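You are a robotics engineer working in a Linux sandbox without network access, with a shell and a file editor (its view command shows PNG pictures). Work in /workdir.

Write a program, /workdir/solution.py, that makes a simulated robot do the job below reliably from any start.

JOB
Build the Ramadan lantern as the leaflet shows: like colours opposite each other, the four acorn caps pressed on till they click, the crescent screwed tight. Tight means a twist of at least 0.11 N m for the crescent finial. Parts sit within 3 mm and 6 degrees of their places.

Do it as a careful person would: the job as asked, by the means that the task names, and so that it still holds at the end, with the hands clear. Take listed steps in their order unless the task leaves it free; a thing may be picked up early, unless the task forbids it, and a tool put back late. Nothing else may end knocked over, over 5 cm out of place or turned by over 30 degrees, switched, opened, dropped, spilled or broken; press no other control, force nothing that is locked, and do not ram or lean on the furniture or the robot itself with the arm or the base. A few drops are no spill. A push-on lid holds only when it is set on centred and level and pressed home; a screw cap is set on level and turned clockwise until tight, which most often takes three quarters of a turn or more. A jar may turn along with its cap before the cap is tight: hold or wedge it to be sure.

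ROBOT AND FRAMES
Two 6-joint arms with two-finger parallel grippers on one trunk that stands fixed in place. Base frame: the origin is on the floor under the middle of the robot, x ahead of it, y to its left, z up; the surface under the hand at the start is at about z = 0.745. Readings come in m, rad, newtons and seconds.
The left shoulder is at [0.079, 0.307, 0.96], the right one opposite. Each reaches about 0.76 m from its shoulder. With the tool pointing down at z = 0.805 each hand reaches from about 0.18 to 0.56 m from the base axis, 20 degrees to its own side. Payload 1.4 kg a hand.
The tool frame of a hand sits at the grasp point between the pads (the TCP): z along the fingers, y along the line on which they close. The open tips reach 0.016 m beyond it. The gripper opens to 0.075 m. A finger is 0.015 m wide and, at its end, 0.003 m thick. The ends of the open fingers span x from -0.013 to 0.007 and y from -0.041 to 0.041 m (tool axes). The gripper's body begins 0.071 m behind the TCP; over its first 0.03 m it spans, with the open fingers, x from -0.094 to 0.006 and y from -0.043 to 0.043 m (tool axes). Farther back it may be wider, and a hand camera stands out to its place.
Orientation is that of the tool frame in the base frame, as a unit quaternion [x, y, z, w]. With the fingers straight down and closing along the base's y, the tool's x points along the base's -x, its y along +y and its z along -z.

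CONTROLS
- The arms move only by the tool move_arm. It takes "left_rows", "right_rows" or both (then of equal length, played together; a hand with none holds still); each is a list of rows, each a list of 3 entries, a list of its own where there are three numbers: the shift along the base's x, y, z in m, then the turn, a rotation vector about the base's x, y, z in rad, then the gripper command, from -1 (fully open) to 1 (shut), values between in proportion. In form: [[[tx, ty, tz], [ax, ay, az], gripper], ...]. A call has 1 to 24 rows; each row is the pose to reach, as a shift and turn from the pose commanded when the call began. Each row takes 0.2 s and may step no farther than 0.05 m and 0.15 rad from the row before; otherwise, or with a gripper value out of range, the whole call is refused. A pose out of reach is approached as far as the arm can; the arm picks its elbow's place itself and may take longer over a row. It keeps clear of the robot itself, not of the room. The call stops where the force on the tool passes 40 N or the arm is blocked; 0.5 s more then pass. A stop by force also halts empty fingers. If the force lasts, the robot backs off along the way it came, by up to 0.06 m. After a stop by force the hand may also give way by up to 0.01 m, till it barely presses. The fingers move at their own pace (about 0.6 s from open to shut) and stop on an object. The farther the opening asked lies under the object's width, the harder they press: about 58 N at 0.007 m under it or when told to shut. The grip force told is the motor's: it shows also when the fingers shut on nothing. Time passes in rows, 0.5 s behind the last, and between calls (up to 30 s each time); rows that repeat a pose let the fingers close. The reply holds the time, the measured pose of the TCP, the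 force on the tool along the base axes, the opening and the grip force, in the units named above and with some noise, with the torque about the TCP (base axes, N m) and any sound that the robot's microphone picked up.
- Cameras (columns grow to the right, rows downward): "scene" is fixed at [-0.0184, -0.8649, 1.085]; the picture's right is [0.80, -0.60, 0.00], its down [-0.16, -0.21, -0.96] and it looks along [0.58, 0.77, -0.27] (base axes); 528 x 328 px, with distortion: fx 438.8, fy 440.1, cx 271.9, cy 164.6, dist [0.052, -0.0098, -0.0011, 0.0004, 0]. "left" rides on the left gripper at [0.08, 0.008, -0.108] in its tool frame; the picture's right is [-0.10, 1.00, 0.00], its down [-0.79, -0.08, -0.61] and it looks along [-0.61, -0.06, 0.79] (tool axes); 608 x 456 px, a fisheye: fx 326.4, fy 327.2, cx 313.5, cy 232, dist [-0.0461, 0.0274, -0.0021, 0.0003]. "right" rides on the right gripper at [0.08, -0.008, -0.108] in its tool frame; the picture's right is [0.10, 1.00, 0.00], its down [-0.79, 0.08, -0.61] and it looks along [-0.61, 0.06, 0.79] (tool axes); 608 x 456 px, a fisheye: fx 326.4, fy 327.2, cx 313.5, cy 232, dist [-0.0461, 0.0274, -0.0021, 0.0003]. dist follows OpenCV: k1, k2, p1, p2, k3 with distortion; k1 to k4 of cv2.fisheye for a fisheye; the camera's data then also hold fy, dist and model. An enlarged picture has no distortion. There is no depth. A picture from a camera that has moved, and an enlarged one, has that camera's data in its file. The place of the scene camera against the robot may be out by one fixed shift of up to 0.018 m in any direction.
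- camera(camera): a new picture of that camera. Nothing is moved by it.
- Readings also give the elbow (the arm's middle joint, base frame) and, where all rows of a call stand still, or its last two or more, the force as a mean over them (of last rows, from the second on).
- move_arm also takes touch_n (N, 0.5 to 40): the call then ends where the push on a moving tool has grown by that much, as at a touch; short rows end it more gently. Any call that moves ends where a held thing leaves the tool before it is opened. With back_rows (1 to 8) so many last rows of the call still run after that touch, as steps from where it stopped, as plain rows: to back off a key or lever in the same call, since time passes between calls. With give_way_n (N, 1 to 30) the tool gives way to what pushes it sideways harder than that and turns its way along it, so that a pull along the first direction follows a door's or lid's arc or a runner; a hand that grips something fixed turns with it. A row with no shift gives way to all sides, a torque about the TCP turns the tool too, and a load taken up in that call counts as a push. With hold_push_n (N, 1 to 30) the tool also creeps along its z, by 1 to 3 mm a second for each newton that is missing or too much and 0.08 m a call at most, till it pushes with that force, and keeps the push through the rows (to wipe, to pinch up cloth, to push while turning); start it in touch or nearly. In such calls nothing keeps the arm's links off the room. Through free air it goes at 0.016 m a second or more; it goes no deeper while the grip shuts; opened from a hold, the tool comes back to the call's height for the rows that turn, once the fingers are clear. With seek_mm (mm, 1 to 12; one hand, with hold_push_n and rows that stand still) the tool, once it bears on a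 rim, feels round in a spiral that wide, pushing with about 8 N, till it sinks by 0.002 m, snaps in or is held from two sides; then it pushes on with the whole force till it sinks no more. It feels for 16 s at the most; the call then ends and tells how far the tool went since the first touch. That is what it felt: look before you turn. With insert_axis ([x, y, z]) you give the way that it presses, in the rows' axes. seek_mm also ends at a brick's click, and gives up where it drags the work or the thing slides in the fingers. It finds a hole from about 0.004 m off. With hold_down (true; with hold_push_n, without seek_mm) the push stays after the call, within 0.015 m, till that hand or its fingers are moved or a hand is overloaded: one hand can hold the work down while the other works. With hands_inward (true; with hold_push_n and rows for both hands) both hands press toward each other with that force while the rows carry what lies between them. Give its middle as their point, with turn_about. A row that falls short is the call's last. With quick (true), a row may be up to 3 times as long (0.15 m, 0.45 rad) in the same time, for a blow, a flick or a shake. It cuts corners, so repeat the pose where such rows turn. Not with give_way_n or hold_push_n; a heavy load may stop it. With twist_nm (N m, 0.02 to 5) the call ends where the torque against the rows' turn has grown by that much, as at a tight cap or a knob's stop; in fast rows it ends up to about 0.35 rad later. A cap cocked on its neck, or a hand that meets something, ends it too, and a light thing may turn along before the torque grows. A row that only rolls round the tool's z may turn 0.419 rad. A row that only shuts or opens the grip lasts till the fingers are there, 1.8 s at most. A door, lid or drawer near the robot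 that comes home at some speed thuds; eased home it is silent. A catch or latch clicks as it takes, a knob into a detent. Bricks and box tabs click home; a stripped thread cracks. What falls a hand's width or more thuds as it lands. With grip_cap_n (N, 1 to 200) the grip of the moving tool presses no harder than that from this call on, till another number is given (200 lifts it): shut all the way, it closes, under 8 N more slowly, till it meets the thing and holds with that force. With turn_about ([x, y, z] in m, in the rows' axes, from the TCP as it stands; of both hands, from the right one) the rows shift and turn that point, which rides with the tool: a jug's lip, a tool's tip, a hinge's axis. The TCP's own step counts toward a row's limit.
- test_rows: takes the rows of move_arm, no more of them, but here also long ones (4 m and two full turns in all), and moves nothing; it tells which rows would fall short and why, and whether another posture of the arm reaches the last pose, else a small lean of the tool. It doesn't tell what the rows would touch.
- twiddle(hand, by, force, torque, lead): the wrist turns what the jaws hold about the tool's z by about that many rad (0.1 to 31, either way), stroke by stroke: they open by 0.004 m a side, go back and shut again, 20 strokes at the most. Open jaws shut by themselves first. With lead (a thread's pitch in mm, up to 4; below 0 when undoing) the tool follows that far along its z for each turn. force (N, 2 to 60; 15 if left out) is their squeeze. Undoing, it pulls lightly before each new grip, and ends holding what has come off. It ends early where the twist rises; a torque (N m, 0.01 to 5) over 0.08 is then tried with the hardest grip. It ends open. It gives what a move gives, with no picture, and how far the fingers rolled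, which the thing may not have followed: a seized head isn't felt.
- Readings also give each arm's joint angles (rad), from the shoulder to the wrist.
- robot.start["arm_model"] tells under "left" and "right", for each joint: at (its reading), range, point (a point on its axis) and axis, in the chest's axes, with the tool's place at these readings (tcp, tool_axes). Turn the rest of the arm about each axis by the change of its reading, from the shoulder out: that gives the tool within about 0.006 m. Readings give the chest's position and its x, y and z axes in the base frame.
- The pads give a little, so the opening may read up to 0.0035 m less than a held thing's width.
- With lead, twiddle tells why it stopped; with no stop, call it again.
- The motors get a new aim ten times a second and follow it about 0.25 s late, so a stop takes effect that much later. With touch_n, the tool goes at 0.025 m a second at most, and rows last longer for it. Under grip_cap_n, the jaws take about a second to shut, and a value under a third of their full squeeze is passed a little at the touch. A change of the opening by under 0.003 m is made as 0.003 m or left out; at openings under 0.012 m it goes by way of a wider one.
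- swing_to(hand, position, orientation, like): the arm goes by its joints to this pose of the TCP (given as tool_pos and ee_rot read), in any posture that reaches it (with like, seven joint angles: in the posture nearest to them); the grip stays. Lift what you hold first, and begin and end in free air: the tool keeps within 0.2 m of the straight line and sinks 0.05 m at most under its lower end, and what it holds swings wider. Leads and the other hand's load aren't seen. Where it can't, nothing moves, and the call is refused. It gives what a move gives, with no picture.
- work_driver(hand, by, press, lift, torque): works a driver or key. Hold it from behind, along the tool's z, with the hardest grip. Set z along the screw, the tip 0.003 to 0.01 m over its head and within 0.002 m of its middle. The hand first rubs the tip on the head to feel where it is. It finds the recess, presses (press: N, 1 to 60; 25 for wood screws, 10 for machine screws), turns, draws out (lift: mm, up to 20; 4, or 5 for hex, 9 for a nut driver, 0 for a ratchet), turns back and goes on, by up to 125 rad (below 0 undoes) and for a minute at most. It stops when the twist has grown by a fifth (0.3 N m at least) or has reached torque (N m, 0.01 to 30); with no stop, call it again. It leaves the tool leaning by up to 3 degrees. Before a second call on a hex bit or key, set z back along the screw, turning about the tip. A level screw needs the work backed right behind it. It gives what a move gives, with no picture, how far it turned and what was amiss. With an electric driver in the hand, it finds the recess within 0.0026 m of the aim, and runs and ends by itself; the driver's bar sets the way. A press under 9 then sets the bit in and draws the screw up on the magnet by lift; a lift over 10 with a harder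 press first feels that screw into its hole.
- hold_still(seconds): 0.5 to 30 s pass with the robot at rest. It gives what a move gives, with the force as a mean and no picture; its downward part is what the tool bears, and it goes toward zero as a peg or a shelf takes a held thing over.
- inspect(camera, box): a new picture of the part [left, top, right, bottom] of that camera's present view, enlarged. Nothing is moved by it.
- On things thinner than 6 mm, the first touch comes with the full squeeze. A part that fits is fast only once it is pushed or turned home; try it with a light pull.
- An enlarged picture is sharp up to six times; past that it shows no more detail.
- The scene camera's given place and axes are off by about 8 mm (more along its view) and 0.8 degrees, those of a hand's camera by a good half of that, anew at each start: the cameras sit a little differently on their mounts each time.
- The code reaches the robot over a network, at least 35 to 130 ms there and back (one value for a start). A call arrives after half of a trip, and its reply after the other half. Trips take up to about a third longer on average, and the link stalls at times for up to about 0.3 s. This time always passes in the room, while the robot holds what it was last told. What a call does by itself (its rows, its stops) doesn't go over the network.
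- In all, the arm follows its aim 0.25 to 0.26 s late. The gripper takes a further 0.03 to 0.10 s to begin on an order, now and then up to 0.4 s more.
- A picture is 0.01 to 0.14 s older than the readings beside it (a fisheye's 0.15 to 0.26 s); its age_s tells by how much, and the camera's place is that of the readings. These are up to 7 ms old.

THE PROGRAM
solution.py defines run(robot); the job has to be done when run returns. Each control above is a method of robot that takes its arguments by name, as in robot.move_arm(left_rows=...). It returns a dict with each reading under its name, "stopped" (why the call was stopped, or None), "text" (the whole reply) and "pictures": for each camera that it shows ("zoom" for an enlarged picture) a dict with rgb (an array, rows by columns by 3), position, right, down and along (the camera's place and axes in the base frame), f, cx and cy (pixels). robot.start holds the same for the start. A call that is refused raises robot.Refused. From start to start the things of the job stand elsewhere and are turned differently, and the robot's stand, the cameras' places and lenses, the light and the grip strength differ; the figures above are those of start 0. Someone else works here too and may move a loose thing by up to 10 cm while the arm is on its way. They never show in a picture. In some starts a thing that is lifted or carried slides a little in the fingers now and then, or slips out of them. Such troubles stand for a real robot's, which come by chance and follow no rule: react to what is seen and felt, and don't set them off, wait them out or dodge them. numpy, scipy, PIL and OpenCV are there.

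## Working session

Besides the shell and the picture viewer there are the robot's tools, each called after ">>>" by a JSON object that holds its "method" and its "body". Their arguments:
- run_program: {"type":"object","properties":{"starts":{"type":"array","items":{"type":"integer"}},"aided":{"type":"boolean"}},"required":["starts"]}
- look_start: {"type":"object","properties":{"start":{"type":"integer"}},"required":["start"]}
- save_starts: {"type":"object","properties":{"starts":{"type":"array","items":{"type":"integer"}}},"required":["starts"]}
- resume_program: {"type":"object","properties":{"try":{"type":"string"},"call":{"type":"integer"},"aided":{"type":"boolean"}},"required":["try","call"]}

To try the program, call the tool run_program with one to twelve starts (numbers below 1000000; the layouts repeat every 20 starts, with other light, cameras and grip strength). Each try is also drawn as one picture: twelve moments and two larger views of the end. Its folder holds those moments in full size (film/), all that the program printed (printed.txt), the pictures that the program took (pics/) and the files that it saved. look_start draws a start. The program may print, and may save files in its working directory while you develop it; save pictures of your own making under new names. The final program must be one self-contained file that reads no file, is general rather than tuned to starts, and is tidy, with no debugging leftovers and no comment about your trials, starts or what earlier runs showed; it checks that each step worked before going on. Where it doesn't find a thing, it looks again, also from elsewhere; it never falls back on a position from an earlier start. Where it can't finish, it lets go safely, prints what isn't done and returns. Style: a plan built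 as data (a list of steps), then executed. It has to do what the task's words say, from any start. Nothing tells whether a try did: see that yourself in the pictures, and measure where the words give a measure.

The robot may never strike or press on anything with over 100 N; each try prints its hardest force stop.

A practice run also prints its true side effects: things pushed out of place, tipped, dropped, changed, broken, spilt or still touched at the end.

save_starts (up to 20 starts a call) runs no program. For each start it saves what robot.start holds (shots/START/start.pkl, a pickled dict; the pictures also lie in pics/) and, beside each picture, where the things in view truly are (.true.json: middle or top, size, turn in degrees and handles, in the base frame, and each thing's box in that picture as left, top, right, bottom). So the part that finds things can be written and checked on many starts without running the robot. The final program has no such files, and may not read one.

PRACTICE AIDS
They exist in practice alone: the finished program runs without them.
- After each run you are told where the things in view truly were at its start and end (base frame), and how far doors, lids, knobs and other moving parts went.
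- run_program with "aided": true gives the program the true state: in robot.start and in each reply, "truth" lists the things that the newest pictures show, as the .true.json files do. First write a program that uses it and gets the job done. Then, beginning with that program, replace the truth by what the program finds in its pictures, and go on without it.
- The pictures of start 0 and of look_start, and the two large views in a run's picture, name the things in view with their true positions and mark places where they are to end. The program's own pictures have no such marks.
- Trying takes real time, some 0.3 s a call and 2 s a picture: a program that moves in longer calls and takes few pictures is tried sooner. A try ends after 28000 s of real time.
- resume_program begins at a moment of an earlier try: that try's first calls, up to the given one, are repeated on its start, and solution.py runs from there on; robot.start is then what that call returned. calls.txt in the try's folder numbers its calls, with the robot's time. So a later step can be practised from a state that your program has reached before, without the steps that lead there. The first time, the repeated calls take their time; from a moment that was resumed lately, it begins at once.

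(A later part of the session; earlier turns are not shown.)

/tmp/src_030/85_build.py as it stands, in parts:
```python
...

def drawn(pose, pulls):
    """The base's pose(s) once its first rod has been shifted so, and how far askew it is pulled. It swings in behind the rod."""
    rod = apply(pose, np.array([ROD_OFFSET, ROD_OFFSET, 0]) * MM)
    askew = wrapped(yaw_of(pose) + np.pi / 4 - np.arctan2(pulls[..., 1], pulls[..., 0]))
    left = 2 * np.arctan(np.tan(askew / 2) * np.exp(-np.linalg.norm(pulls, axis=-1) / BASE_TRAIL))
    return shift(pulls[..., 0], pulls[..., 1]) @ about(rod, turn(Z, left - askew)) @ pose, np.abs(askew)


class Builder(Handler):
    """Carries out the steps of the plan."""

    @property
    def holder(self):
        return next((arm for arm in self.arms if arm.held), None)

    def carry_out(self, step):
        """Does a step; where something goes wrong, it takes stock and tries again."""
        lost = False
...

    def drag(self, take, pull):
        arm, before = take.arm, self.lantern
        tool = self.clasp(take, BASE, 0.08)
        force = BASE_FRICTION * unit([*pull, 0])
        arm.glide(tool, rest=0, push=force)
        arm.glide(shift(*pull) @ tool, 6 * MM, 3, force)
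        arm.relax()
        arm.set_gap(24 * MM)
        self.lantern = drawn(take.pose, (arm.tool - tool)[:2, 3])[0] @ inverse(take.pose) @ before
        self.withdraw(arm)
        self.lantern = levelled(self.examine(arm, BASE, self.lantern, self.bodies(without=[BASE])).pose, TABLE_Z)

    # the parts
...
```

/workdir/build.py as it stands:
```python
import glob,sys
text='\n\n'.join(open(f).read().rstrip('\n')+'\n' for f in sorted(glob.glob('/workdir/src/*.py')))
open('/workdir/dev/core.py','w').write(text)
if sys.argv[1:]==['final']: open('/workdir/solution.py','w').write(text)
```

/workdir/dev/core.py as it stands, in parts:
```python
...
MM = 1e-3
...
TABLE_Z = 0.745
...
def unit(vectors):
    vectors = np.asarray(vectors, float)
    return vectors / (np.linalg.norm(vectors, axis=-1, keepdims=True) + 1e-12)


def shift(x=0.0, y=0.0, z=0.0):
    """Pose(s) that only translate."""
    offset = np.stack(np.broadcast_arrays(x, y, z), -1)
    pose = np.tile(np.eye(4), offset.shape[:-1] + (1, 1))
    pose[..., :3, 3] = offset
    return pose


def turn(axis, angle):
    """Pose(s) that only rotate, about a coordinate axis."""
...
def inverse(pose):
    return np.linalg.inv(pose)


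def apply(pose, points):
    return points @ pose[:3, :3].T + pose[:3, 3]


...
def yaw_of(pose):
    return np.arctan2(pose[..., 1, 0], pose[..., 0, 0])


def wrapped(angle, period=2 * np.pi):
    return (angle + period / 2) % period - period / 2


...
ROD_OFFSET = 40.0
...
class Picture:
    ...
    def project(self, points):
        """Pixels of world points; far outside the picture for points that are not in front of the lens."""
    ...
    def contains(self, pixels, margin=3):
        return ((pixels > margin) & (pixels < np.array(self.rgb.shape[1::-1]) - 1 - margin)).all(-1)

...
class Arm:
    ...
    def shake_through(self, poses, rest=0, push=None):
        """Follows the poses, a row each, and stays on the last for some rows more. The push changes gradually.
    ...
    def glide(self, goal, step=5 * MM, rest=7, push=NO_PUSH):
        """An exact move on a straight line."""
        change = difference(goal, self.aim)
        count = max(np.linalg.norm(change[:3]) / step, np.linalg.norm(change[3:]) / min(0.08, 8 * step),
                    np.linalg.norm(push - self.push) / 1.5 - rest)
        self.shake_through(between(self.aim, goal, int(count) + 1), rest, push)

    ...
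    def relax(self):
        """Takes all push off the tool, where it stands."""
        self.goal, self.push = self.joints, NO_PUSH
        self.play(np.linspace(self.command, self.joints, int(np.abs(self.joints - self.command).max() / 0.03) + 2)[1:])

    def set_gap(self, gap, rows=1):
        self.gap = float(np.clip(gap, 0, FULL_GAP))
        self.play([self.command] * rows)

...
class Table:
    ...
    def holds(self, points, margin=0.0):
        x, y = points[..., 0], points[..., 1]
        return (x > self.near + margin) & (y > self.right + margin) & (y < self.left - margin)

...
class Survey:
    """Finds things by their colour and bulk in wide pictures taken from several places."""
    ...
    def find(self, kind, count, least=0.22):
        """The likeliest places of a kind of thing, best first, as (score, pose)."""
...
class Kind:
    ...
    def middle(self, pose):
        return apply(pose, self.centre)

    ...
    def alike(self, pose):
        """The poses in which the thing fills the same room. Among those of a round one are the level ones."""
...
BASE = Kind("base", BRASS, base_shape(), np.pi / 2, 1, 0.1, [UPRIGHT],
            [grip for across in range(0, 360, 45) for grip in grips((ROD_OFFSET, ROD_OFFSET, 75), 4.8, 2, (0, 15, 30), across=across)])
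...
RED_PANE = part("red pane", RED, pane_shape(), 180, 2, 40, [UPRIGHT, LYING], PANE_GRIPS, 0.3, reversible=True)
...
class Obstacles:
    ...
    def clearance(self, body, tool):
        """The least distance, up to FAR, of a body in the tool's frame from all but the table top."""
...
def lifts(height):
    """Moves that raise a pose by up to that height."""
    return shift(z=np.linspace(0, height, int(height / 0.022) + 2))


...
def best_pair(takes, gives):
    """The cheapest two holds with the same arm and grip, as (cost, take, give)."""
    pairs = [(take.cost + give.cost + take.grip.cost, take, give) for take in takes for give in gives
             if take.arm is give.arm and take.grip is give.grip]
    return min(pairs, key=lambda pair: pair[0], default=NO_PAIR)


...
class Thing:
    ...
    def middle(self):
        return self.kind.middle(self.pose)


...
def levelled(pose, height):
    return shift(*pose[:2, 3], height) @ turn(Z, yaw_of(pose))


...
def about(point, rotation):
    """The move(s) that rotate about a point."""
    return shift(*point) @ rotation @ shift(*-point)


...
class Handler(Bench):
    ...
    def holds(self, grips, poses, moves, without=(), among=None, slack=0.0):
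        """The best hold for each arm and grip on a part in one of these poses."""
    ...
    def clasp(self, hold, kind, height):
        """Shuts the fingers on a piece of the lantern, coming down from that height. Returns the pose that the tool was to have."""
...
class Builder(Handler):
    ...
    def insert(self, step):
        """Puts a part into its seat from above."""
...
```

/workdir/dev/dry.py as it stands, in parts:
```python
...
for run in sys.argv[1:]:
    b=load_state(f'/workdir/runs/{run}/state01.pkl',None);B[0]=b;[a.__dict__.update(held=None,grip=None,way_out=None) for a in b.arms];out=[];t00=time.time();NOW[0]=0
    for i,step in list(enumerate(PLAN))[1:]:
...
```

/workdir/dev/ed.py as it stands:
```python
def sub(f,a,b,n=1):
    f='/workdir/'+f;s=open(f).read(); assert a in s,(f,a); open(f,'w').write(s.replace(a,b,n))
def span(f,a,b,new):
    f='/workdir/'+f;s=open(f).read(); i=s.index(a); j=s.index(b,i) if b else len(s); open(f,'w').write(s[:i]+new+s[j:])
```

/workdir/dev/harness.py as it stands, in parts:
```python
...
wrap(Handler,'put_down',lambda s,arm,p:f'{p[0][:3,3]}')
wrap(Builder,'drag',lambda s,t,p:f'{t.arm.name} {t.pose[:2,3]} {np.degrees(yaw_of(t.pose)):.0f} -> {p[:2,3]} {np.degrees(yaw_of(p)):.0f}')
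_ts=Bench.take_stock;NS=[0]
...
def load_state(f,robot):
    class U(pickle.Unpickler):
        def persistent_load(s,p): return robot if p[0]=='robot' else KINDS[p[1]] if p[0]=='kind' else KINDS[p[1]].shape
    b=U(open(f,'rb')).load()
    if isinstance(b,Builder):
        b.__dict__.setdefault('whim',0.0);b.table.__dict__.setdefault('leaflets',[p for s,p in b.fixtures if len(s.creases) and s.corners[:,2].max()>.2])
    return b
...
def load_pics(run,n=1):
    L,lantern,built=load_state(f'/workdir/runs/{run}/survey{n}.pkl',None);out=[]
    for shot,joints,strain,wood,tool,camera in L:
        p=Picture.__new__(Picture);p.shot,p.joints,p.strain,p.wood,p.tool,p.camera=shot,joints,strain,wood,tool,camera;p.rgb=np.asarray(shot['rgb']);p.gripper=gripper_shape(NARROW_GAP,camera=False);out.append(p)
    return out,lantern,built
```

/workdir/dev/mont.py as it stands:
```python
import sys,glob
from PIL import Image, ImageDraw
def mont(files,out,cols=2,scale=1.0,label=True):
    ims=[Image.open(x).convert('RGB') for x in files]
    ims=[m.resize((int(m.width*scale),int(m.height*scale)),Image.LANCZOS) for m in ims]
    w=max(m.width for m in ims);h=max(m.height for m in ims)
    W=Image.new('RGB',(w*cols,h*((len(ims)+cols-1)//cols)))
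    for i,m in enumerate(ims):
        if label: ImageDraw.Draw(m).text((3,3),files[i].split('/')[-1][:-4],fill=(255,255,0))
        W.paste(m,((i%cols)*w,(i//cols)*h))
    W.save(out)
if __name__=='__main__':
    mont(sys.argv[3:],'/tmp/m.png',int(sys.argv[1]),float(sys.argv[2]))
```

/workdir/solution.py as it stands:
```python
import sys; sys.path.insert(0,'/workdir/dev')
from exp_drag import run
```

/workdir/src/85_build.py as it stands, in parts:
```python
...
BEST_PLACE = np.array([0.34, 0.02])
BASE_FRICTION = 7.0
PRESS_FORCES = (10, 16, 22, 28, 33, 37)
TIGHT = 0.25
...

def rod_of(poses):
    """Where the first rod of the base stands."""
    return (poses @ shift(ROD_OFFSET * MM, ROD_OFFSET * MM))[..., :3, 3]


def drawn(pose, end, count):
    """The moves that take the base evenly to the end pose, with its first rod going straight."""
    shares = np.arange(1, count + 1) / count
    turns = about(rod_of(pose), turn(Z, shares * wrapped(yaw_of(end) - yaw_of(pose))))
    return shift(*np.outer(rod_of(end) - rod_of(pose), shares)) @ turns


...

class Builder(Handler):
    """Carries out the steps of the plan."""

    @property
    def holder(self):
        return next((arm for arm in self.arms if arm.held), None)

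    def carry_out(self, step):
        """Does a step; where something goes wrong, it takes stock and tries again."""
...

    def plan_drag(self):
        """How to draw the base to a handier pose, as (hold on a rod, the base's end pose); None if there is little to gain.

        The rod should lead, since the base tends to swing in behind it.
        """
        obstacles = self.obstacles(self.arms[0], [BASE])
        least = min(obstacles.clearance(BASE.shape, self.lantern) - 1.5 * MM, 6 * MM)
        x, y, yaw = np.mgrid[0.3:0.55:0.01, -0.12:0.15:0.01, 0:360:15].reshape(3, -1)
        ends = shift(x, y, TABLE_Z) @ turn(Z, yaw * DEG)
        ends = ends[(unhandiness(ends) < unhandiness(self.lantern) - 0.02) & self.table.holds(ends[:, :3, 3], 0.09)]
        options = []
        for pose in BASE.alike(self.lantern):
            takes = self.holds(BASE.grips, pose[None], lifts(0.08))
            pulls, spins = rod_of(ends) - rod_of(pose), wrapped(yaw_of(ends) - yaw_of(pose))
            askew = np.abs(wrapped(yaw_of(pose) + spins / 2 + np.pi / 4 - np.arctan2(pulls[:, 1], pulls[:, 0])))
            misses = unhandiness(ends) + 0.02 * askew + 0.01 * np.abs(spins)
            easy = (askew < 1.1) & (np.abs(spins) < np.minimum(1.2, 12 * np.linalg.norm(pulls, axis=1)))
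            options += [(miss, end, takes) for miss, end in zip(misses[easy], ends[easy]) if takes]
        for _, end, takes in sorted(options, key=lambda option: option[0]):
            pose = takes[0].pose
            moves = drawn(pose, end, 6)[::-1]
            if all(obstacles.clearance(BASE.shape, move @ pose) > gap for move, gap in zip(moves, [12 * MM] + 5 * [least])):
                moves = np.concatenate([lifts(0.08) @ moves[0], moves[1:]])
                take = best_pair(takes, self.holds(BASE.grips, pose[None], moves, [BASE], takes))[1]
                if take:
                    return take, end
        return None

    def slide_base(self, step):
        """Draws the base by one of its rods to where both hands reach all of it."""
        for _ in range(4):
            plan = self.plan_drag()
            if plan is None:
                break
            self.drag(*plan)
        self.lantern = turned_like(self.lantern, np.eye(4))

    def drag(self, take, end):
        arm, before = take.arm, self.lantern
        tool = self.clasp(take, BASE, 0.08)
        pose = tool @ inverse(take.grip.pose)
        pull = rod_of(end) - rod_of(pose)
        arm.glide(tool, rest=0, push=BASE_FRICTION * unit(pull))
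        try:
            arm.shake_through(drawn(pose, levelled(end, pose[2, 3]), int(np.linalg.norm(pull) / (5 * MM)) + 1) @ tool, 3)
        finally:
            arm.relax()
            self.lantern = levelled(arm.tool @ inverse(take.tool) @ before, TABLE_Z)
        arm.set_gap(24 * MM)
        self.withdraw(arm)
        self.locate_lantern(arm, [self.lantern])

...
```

```bash
cd /workdir && rm -f /tmp/m.png; ls runs/034_start37/film | tr '\n' ' '; grep -E "fit0" runs/034_start37/log.txt | cut -c1-130 | head -12; python3 - <<'EOF'
import sys; sys.path.insert(0,'/workdir/dev')
from harness import *
b=load_state('/workdir/runs/034_start37/state01.pkl',None)
for p,h in b.table.trays: print(np.round(p[:2,3],3),np.round(h,3),round(np.degrees(yaw_of(p))))
EOF
python3 dev/mont.py 3 0.7 runs/034_start37/fits/00[1-6].jpg
```

```text
00_0s.png 01_19s.png 02_36s.png 03_64s.png 04_87s.png 05_105s.png 06_132s.png 07_167s.png 08_202s.png 09_252s.png 10_296s.png 11_345s.png  170.0    fit001 sight_lantern base q0.68 n608 s2.8 [-0.4, -0.5, -1.0, 0.1, 0.0, -0.1] 0.68 0.70
 202.1    fit002 examine base q0.78 n557 s4.4 [15.1, -20.4, 0.7, 0.1, -0.2, -26.0] 
 205.9    fit003 sight_lantern base q0.75 n607 s2.7 [-2.5, -0.8, -0.2, 0.0, 0.2, 0.0] 0.75 0.75
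 228.7    fit004 examine base q0.74 n610 s3.7 [10.2, -19.3, 0.3, 0.0, 0.1, -23.1] 
 232.7    fit005 sight_lantern base q0.75 n608 s0.8 [-0.0, -0.3, -0.1, -0.1, -0.0, 0.3] 0.75 0.75
 265.4    fit006 examine base q0.77 n597 s4.0 [9.5, -21.4, 0.1, 0.2, 0.1, -24.6] 
 269.0    fit007 sight_lantern base q0.78 n576 s1.1 [0.2, -0.8, -0.0, -0.0, -0.1, 0.1] 0.78 0.78
 296.3    fit008 examine base q0.74 n572 s1.8 [-7.7, -4.8, -0.6, 0.1, 0.2, -5.7] 
 300.7    fit009 examine pane q0.60 n211 s2.0 [2.1, 2.9, 0.8, 0.6, -0.1, -3.2] 
 306.7    fit010 grasp pane q0.63 n111 s2.4 [-1.1, -1.9, 0.2, -0.0, 0.3, 0.1] 0.63 0.69
 316.9    fit011 check_hold pane q0.60 n84 s1.4 [-0.1, -0.1, -0.5, 0.2, -0.0, 0.3] 0.60
 344.6    fit012 examine pane q0.60 n205 s2.2 [-0.2, 1.3, -0.1, -0.1, 0.2, 0.1] 
[0.431 0.38 ] [0.144 0.155] 2
[ 0.449 -0.202] [0.144 0.154] 2
```

View /tmp/m.png

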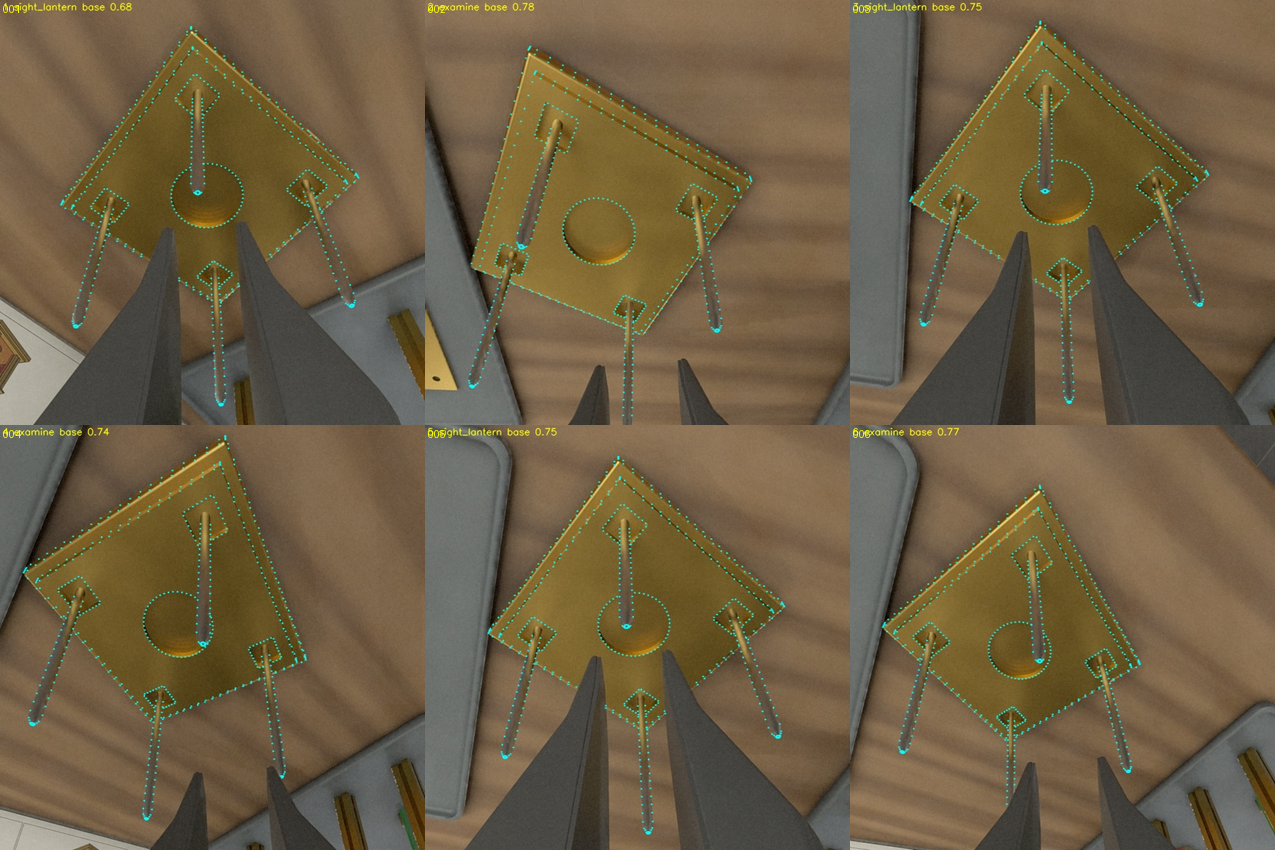

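```bash
cd /workdir && export OMP_NUM_THREADS=1 OPENBLAS_NUM_THREADS=1 && cat > /tmp/e5.py <<'EOF'
from ed import *
B='src/85_build.py'
sub(B,'BASE_FRICTION = 7.0\n','BASE_FRICTION = 8.0\nBASE_TRAILS = np.array([[0.06], [0.035], [0.1]])   # the likely one, a short one and a long one\n')
span(B,'def rod_of(poses):','class Builder(Handler):','''def drawn(pose, pulls):
    """The base's moves as its first rod is shifted so, and how far askew it is pulled.

    It swings in behind the rod, sooner or later: there is a row of moves for each of the trails.
    """
    rod = apply(pose, np.array([ROD_OFFSET, ROD_OFFSET, 0]) * MM)
    askew = wrapped(yaw_of(pose) + np.pi / 4 - np.arctan2(pulls[:, 1], pulls[:, 0]))
    left = 2 * np.arctan(np.tan(askew / 2) * np.exp(-np.linalg.norm(pulls, axis=1) / BASE_TRAILS))
    return shift(*pulls.T) @ about(rod, turn(Z, left - askew)), np.abs(askew)


def unhandiness(poses):
    """How badly the base stands for the arms. With a corner toward the robot, a far pane's grooves are out of reach."""
    return np.hypot(np.linalg.norm(poses[..., :2, 3] - BEST_PLACE, axis=-1), 0.035 * (1 - np.cos(4 * yaw_of(poses))))


''')
span(B,'    def plan_drag(self):','    def slide_base','''    def plan_drag(self):
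        """How to draw the base to a handier pose, as (hold on a rod, the rod's shift); None if there is little to gain."""
        obstacles = self.obstacles(self.arms[0], [BASE])
        least = min(obstacles.clearance(BASE.shape, self.lantern) - 1.5 * MM, 4 * MM)
        pulls = np.mgrid[-0.24:0.1:0.01, -0.16:0.17:0.01].reshape(2, -1).T
        options = []
        for pose in BASE.alike(self.lantern):
            takes = self.holds(BASE.grips, pose[None], lifts(0.08))
            moves, askew = drawn(pose, pulls)
            misses = unhandiness(moves @ pose).mean(0) + 0.012 * askew
            useful = (misses < unhandiness(pose) - 0.015) & (askew < 1.5) & self.table.holds((moves[0] @ pose)[:, :3, 3], 0.09)
            options += [(miss, pull, takes) for miss, pull in zip(misses[useful], pulls[useful]) if takes]
        for _, pull, takes in sorted(options, key=lambda option: option[0]):
            pose = takes[0].pose
            moves = drawn(pose, np.linspace(pull, pull / 6, 6))[0]
            gaps = (obstacles.clearance(BASE.shape, each) for each in np.concatenate(moves @ pose))
            if next(gaps) > 10 * MM and all(gap > least for gap in gaps):
                moves = np.concatenate([lifts(0.08) @ moves[0, 0], moves[0, 1:]])
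                take = best_pair(takes, self.holds(BASE.grips, pose[None], moves, [BASE], takes))[1]
                if take:
                    return take, pull
        return None

''')
span(B,'    def drag(self, take, end):','        arm.set_gap(24 * MM)','''    def drag(self, take, pull):
        """Shifts the rod, with the hand turning as the base is likely to swing."""
        arm, before = take.arm, self.lantern
        tool = self.clasp(take, BASE, 0.08)
        moves = drawn(tool @ inverse(take.grip.pose), np.linspace(0, pull, int(np.linalg.norm(pull) / (5 * MM)) + 2))[0][0]
        arm.glide(tool, rest=0, push=BASE_FRICTION * unit([*pull, 0]))
        try:
            arm.shake_through(moves @ tool, 3)
        finally:
            arm.relax()
            self.lantern = levelled(arm.tool @ inverse(take.tool) @ before, TABLE_Z)
''')
sub('dev/harness.py',"{p[:2,3]} {np.degrees(yaw_of(p)):.0f}","{(drawn(t.pose,p[None])[0][0,0]@t.pose)[:2,3]} {np.round(np.degrees(yaw_of(drawn(t.pose,p[None])[0][:,0]@t.pose)))}")
EOF
PYTHONPATH=dev python3 /tmp/e5.py && python3 build.py && cat > dev/dg2.py <<'EOF'
import sys; sys.path.insert(0,'/workdir/dev')
from harness import *
for d in sys.argv[1:]:
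  out=[]
  for which in (1,2):
    b=load_state(d+'/state01.pkl',None);[a.__dict__.update(held=None,grip=None,way_out=None) for a in b.arms];t=time.time()
    if max(h.max() for p,h in b.table.trays)>.157:
        b.table.trays=[(p,h-.005) for p,h in b.table.trays];b.table.__dict__.pop('rims',None);b.fixtures=b.table.rims+b.fixtures[2:]
    s=f'{d[-8:]} {np.round(b.lantern[:2,3]*1e3).astype(int)} {np.degrees(wrapped(yaw_of(b.lantern),np.pi/2)):.0f}' if which==1 else ' ##'
    for _ in range(4):
        p=b.plan_drag()
        if p is None: break
        mv,ask=drawn(p[0].pose,p[1][None]);b.lantern=mv[which,0]@b.lantern
        s+=f' |{p[0].arm.name[0]} a{np.degrees(ask[0]):.0f} {np.round(b.lantern[:2,3]*1e3).astype(int)} {np.degrees(wrapped(yaw_of(b.lantern),np.pi/2)):.0f}'
    out.append(s+' %.0fs'%(time.time()-t))
  print(*out,flush=True)
EOF
(python3 dev/dg2.py runs/031_start?? > /tmp/r1.txt 2>&1 & python3 dev/dg2.py runs/030_start{21,22,24,26,27,28,29,32}b > /tmp/r2.txt 2>&1; wait); cat /tmp/r1.txt /tmp/r2.txt | cut -c1-220; grep stock runs/034_start22/log.txt | cut -c1-330; rm -f /tmp/m.png; python3 dev/mont.py 2 0.7 runs/034_start22/fits/00[56].jpg
```

```text
_start23 [396 -66] -7 |l a2 [338   6] -5 1s  ## |l a2 [337   5] -5 1s
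_start25 [459 -94] -10 |r a25 [355  -6] 14 1s  ## |r a25 [352 -11] 8 1s
_start30 [521 101] 13 |l a73 [346  18] -4 1s  ## |l a73 [351  11] -12 1s
_start31 [499 121] 22 |l a59 [353  76] -10 1s  ## |l a59 [358  67] -21 1s
_start33 [403 110] -4 |l a12 [367  76] 5 1s  ## |l a12 [370  73] 1 1s
_start34 [424  99] -1 |l a3 [345  27] -4 1s  ## |l a3 [345  28] -3 1s
_start35 [421 -13] 5 |l a4 [354  40] 9 |r a9 [338  17] 4 1s  ## |l a4 [353  39] 8 |r a8 [334  18] 6 1s
_start36 [436  76] -4 |l a8 [351  11] -11 1s  ## |l a8 [349  13] -9 1s
_start37 [468 106] 19 |l a73 [336  42] 2 1s  ## |l a73 [345  31] -12 1s
_start38 [ 482 -107] 23 |r a20 [351 -13] 3 1s  ## |r a20 [353 -11] 7 1s
_start39 [446 158] 8 |l a8 [341  43] 0 1s  ## |l a8 [340  44] 2 1s
_start40 [436 -79] -23 |r a82 [344 -28] -13 1s  ## |r a82 [360 -13] 10 1s
start21b [453   8] 16 |l a0 [363  58] 16 |r a16 [342  22] 5 1s  ## |l a0 [363  58] 16 |r a16 [338  25] 10 1s
start22b [472 112] 26 |l a44 [340  94] -21 1s  ## |l a44 [343  84] -31 1s
start24b [442  50] -18 |r a13 [375  10] -7 1s  ## |r a13 [378   6] -11 |l a23 [353  30] -5 1s
start26b [409  30] 24 |l a70 [337  19] -1 1s  ## |l a70 [350  -3] -27 |l a54 [332  13] -14 1s
start27b [385 -40] -13 |l a8 [340  24] -6 1s  ## |l a8 [338  22] -9 1s
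start28b [420   9] -13 |r a1 [370 -22] -14 |l a14 [339  25] -3 2s  ## |r a1 [370 -21] -14 |l a14 [335  22] -8 2s
start29b [439 112] 31 |l a71 [325  32] 12 1s  ## |l a71 [336  23] -3 1s
start32b [428 -11] -20 |r a73 [336  15] -1 1s  ## |r a73 [348  33] 22 |r a40 [335  20] 14 1s
 147.1  stock [0.472 0.112] [('plate', 536, -83), ('dome', 559, -197), ('pane', 539, 415), ('pane', 423, 557), ('pane', 543, 521), ('pane', 413, 419), ('pillar', 565, 319), ('pillar', 373, 325), ('pillar', 501, 319), ('pillar', 439, 321), ('holder', 431, -135), ('candle', 365, -159), ('crescent', 513, -289), ('cap', 355, -211), 
```

View /tmp/m.png

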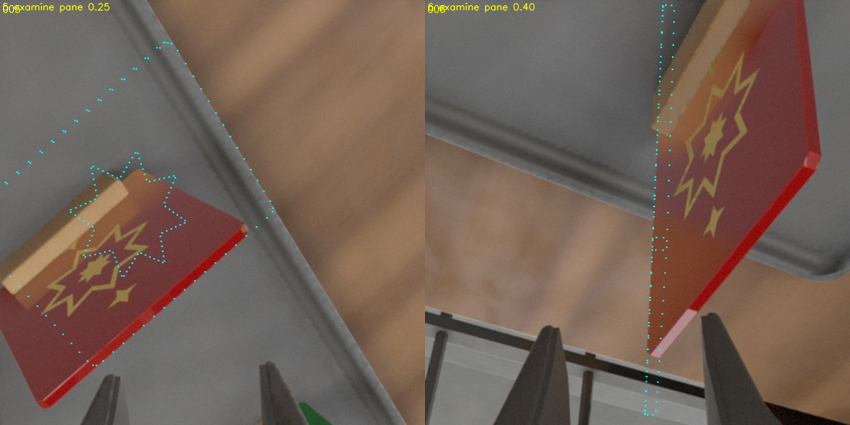

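```bash
cd /workdir && export OMP_NUM_THREADS=1 OPENBLAS_NUM_THREADS=1 && cat > /tmp/sv.py <<'EOF'
import sys; sys.path.insert(0,'/workdir/dev')
from harness import *
run='034_start22'
pics,lantern,built=load_pics(run);b=load_state(f'/workdir/runs/{run}/state01.pkl',None)
print(b.table.left,b.table.right,b.table.near)
S=Survey(pics,b.table)
k=replace(RED_PANE,spacing=.012)
for s,p in S.find(k,8): print('%.2f'%s,np.round(k.middle(p)*1e3),round(p[2,2]),round(np.degrees(yaw_of(p))))
pal=np.array([[140,90,50],[120,120,120],[230,200,0],[255,0,0],[0,200,0],[255,255,255],[0,0,60]],np.uint8)
tiles=[]
for p,l in zip(pics,S.labels):
    c=p.project(np.array([.423,.521,.794]))
    if p.contains(c,5) and np.linalg.norm(p.camera[:3,3]-[.423,.521,.794])<.55:
        x,y=np.clip(c.astype(int),70,[538,386]);tiles.append(np.vstack([p.rgb[y-70:y+70,x-70:x+70],pal[l[y-70:y+70,x-70:x+70]]]));print(np.round(p.camera[:3,3],2),end='')
cv2.imwrite('/tmp/m.png',np.hstack(tiles)[...,::-1])
EOF
rm -f /tmp/m.png; python3 /tmp/sv.py
```

```text
0.6839999999999999 -0.41700000000000004 0.24
0.64 [539. 415. 794.] 1 80
0.56 [537. 403. 794.] 1 70
0.46 [541. 427. 794.] 1 85
0.43 [423. 557. 794.] 1 55
0.37 [535. 391. 794.] 1 60
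0.36 [549. 407. 794.] 1 50
0.36 [425. 521. 794.] 1 70
0.36 [413. 515. 794.] 1 95
[0.18 0.35 1.11][0.29 0.37 1.1 ][0.22 0.13 1.1 ][0.46 0.27 1.02][0.39 0.55 1.02][0.32 0.4  1.01][0.46 0.45 1.06]
```

View /tmp/m.png

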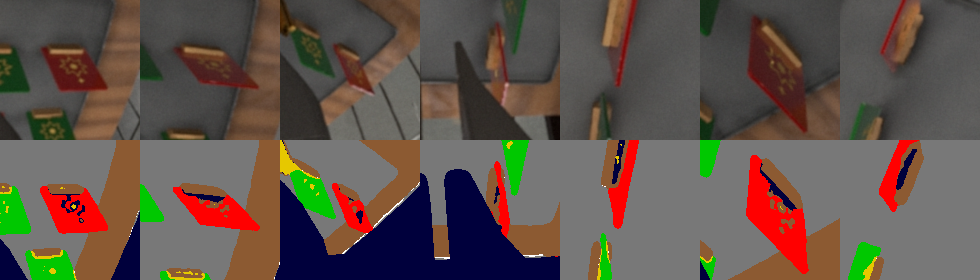

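```bash
cd /workdir && ls && wc -l src/*
```

```text
build.py
dev
pics
runs
shots
solution.py
src
start0
   101 src/00_head.py
   105 src/10_kin.py
   299 src/20_shapes.py
   209 src/30_vision.py
   197 src/40_arm.py
    46 src/50_calib.py
   169 src/55_survey.py
   138 src/57_kinds.py
   141 src/60_room.py
   343 src/70_bench.py
   295 src/80_hands.py
   333 src/85_build.py
    41 src/90_plan.py
  2417 total
```

```bash
cd /workdir && export OMP_NUM_THREADS=1 OPENBLAS_NUM_THREADS=1 && python3 build.py && ls runs | tail -40 && (timeout 500 python3 dev/dry.py 031_start25 031_start31 031_start34 > /tmp/dry_a.txt 2>&1 & timeout 500 python3 dev/dry.py 031_start36 031_start37 031_start38 > /tmp/dry_b.txt 2>&1; wait); tail -30 /tmp/dry_a.txt; tail -30 /tmp/dry_b.txt
```

```text
030_start32b
030_start33
030_start33b
030_start35
030_start35b
031_start23
031_start25
031_start30
031_start31
031_start33
031_start34
031_start35
031_start36
031_start37
031_start38
031_start39
031_start40
032_start30
032_start37
032_start40
033_start41
033_start42
033_start43
033_start44
033_start45
033_start46
033_start47
033_start48
033_start49
033_start50
033_start51
033_start52
034_start22
034_start29
034_start30
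034_start31
034_start32
034_start37
034_start40
034_start45
031_start25 [ 0.378 -0.006] cpu 32 sim 1051 []
031_start31 [0.356 0.081] cpu 35 sim 1024 []
031_start34 [0.353 0.03 ] cpu 39 sim 985 []
031_start36 [0.352 0.019] cpu 41 sim 1160 []
031_start37 [0.332 0.046] cpu 37 sim 999 []
031_start38 [ 0.353 -0.021] cpu 38 sim 1027 []
```

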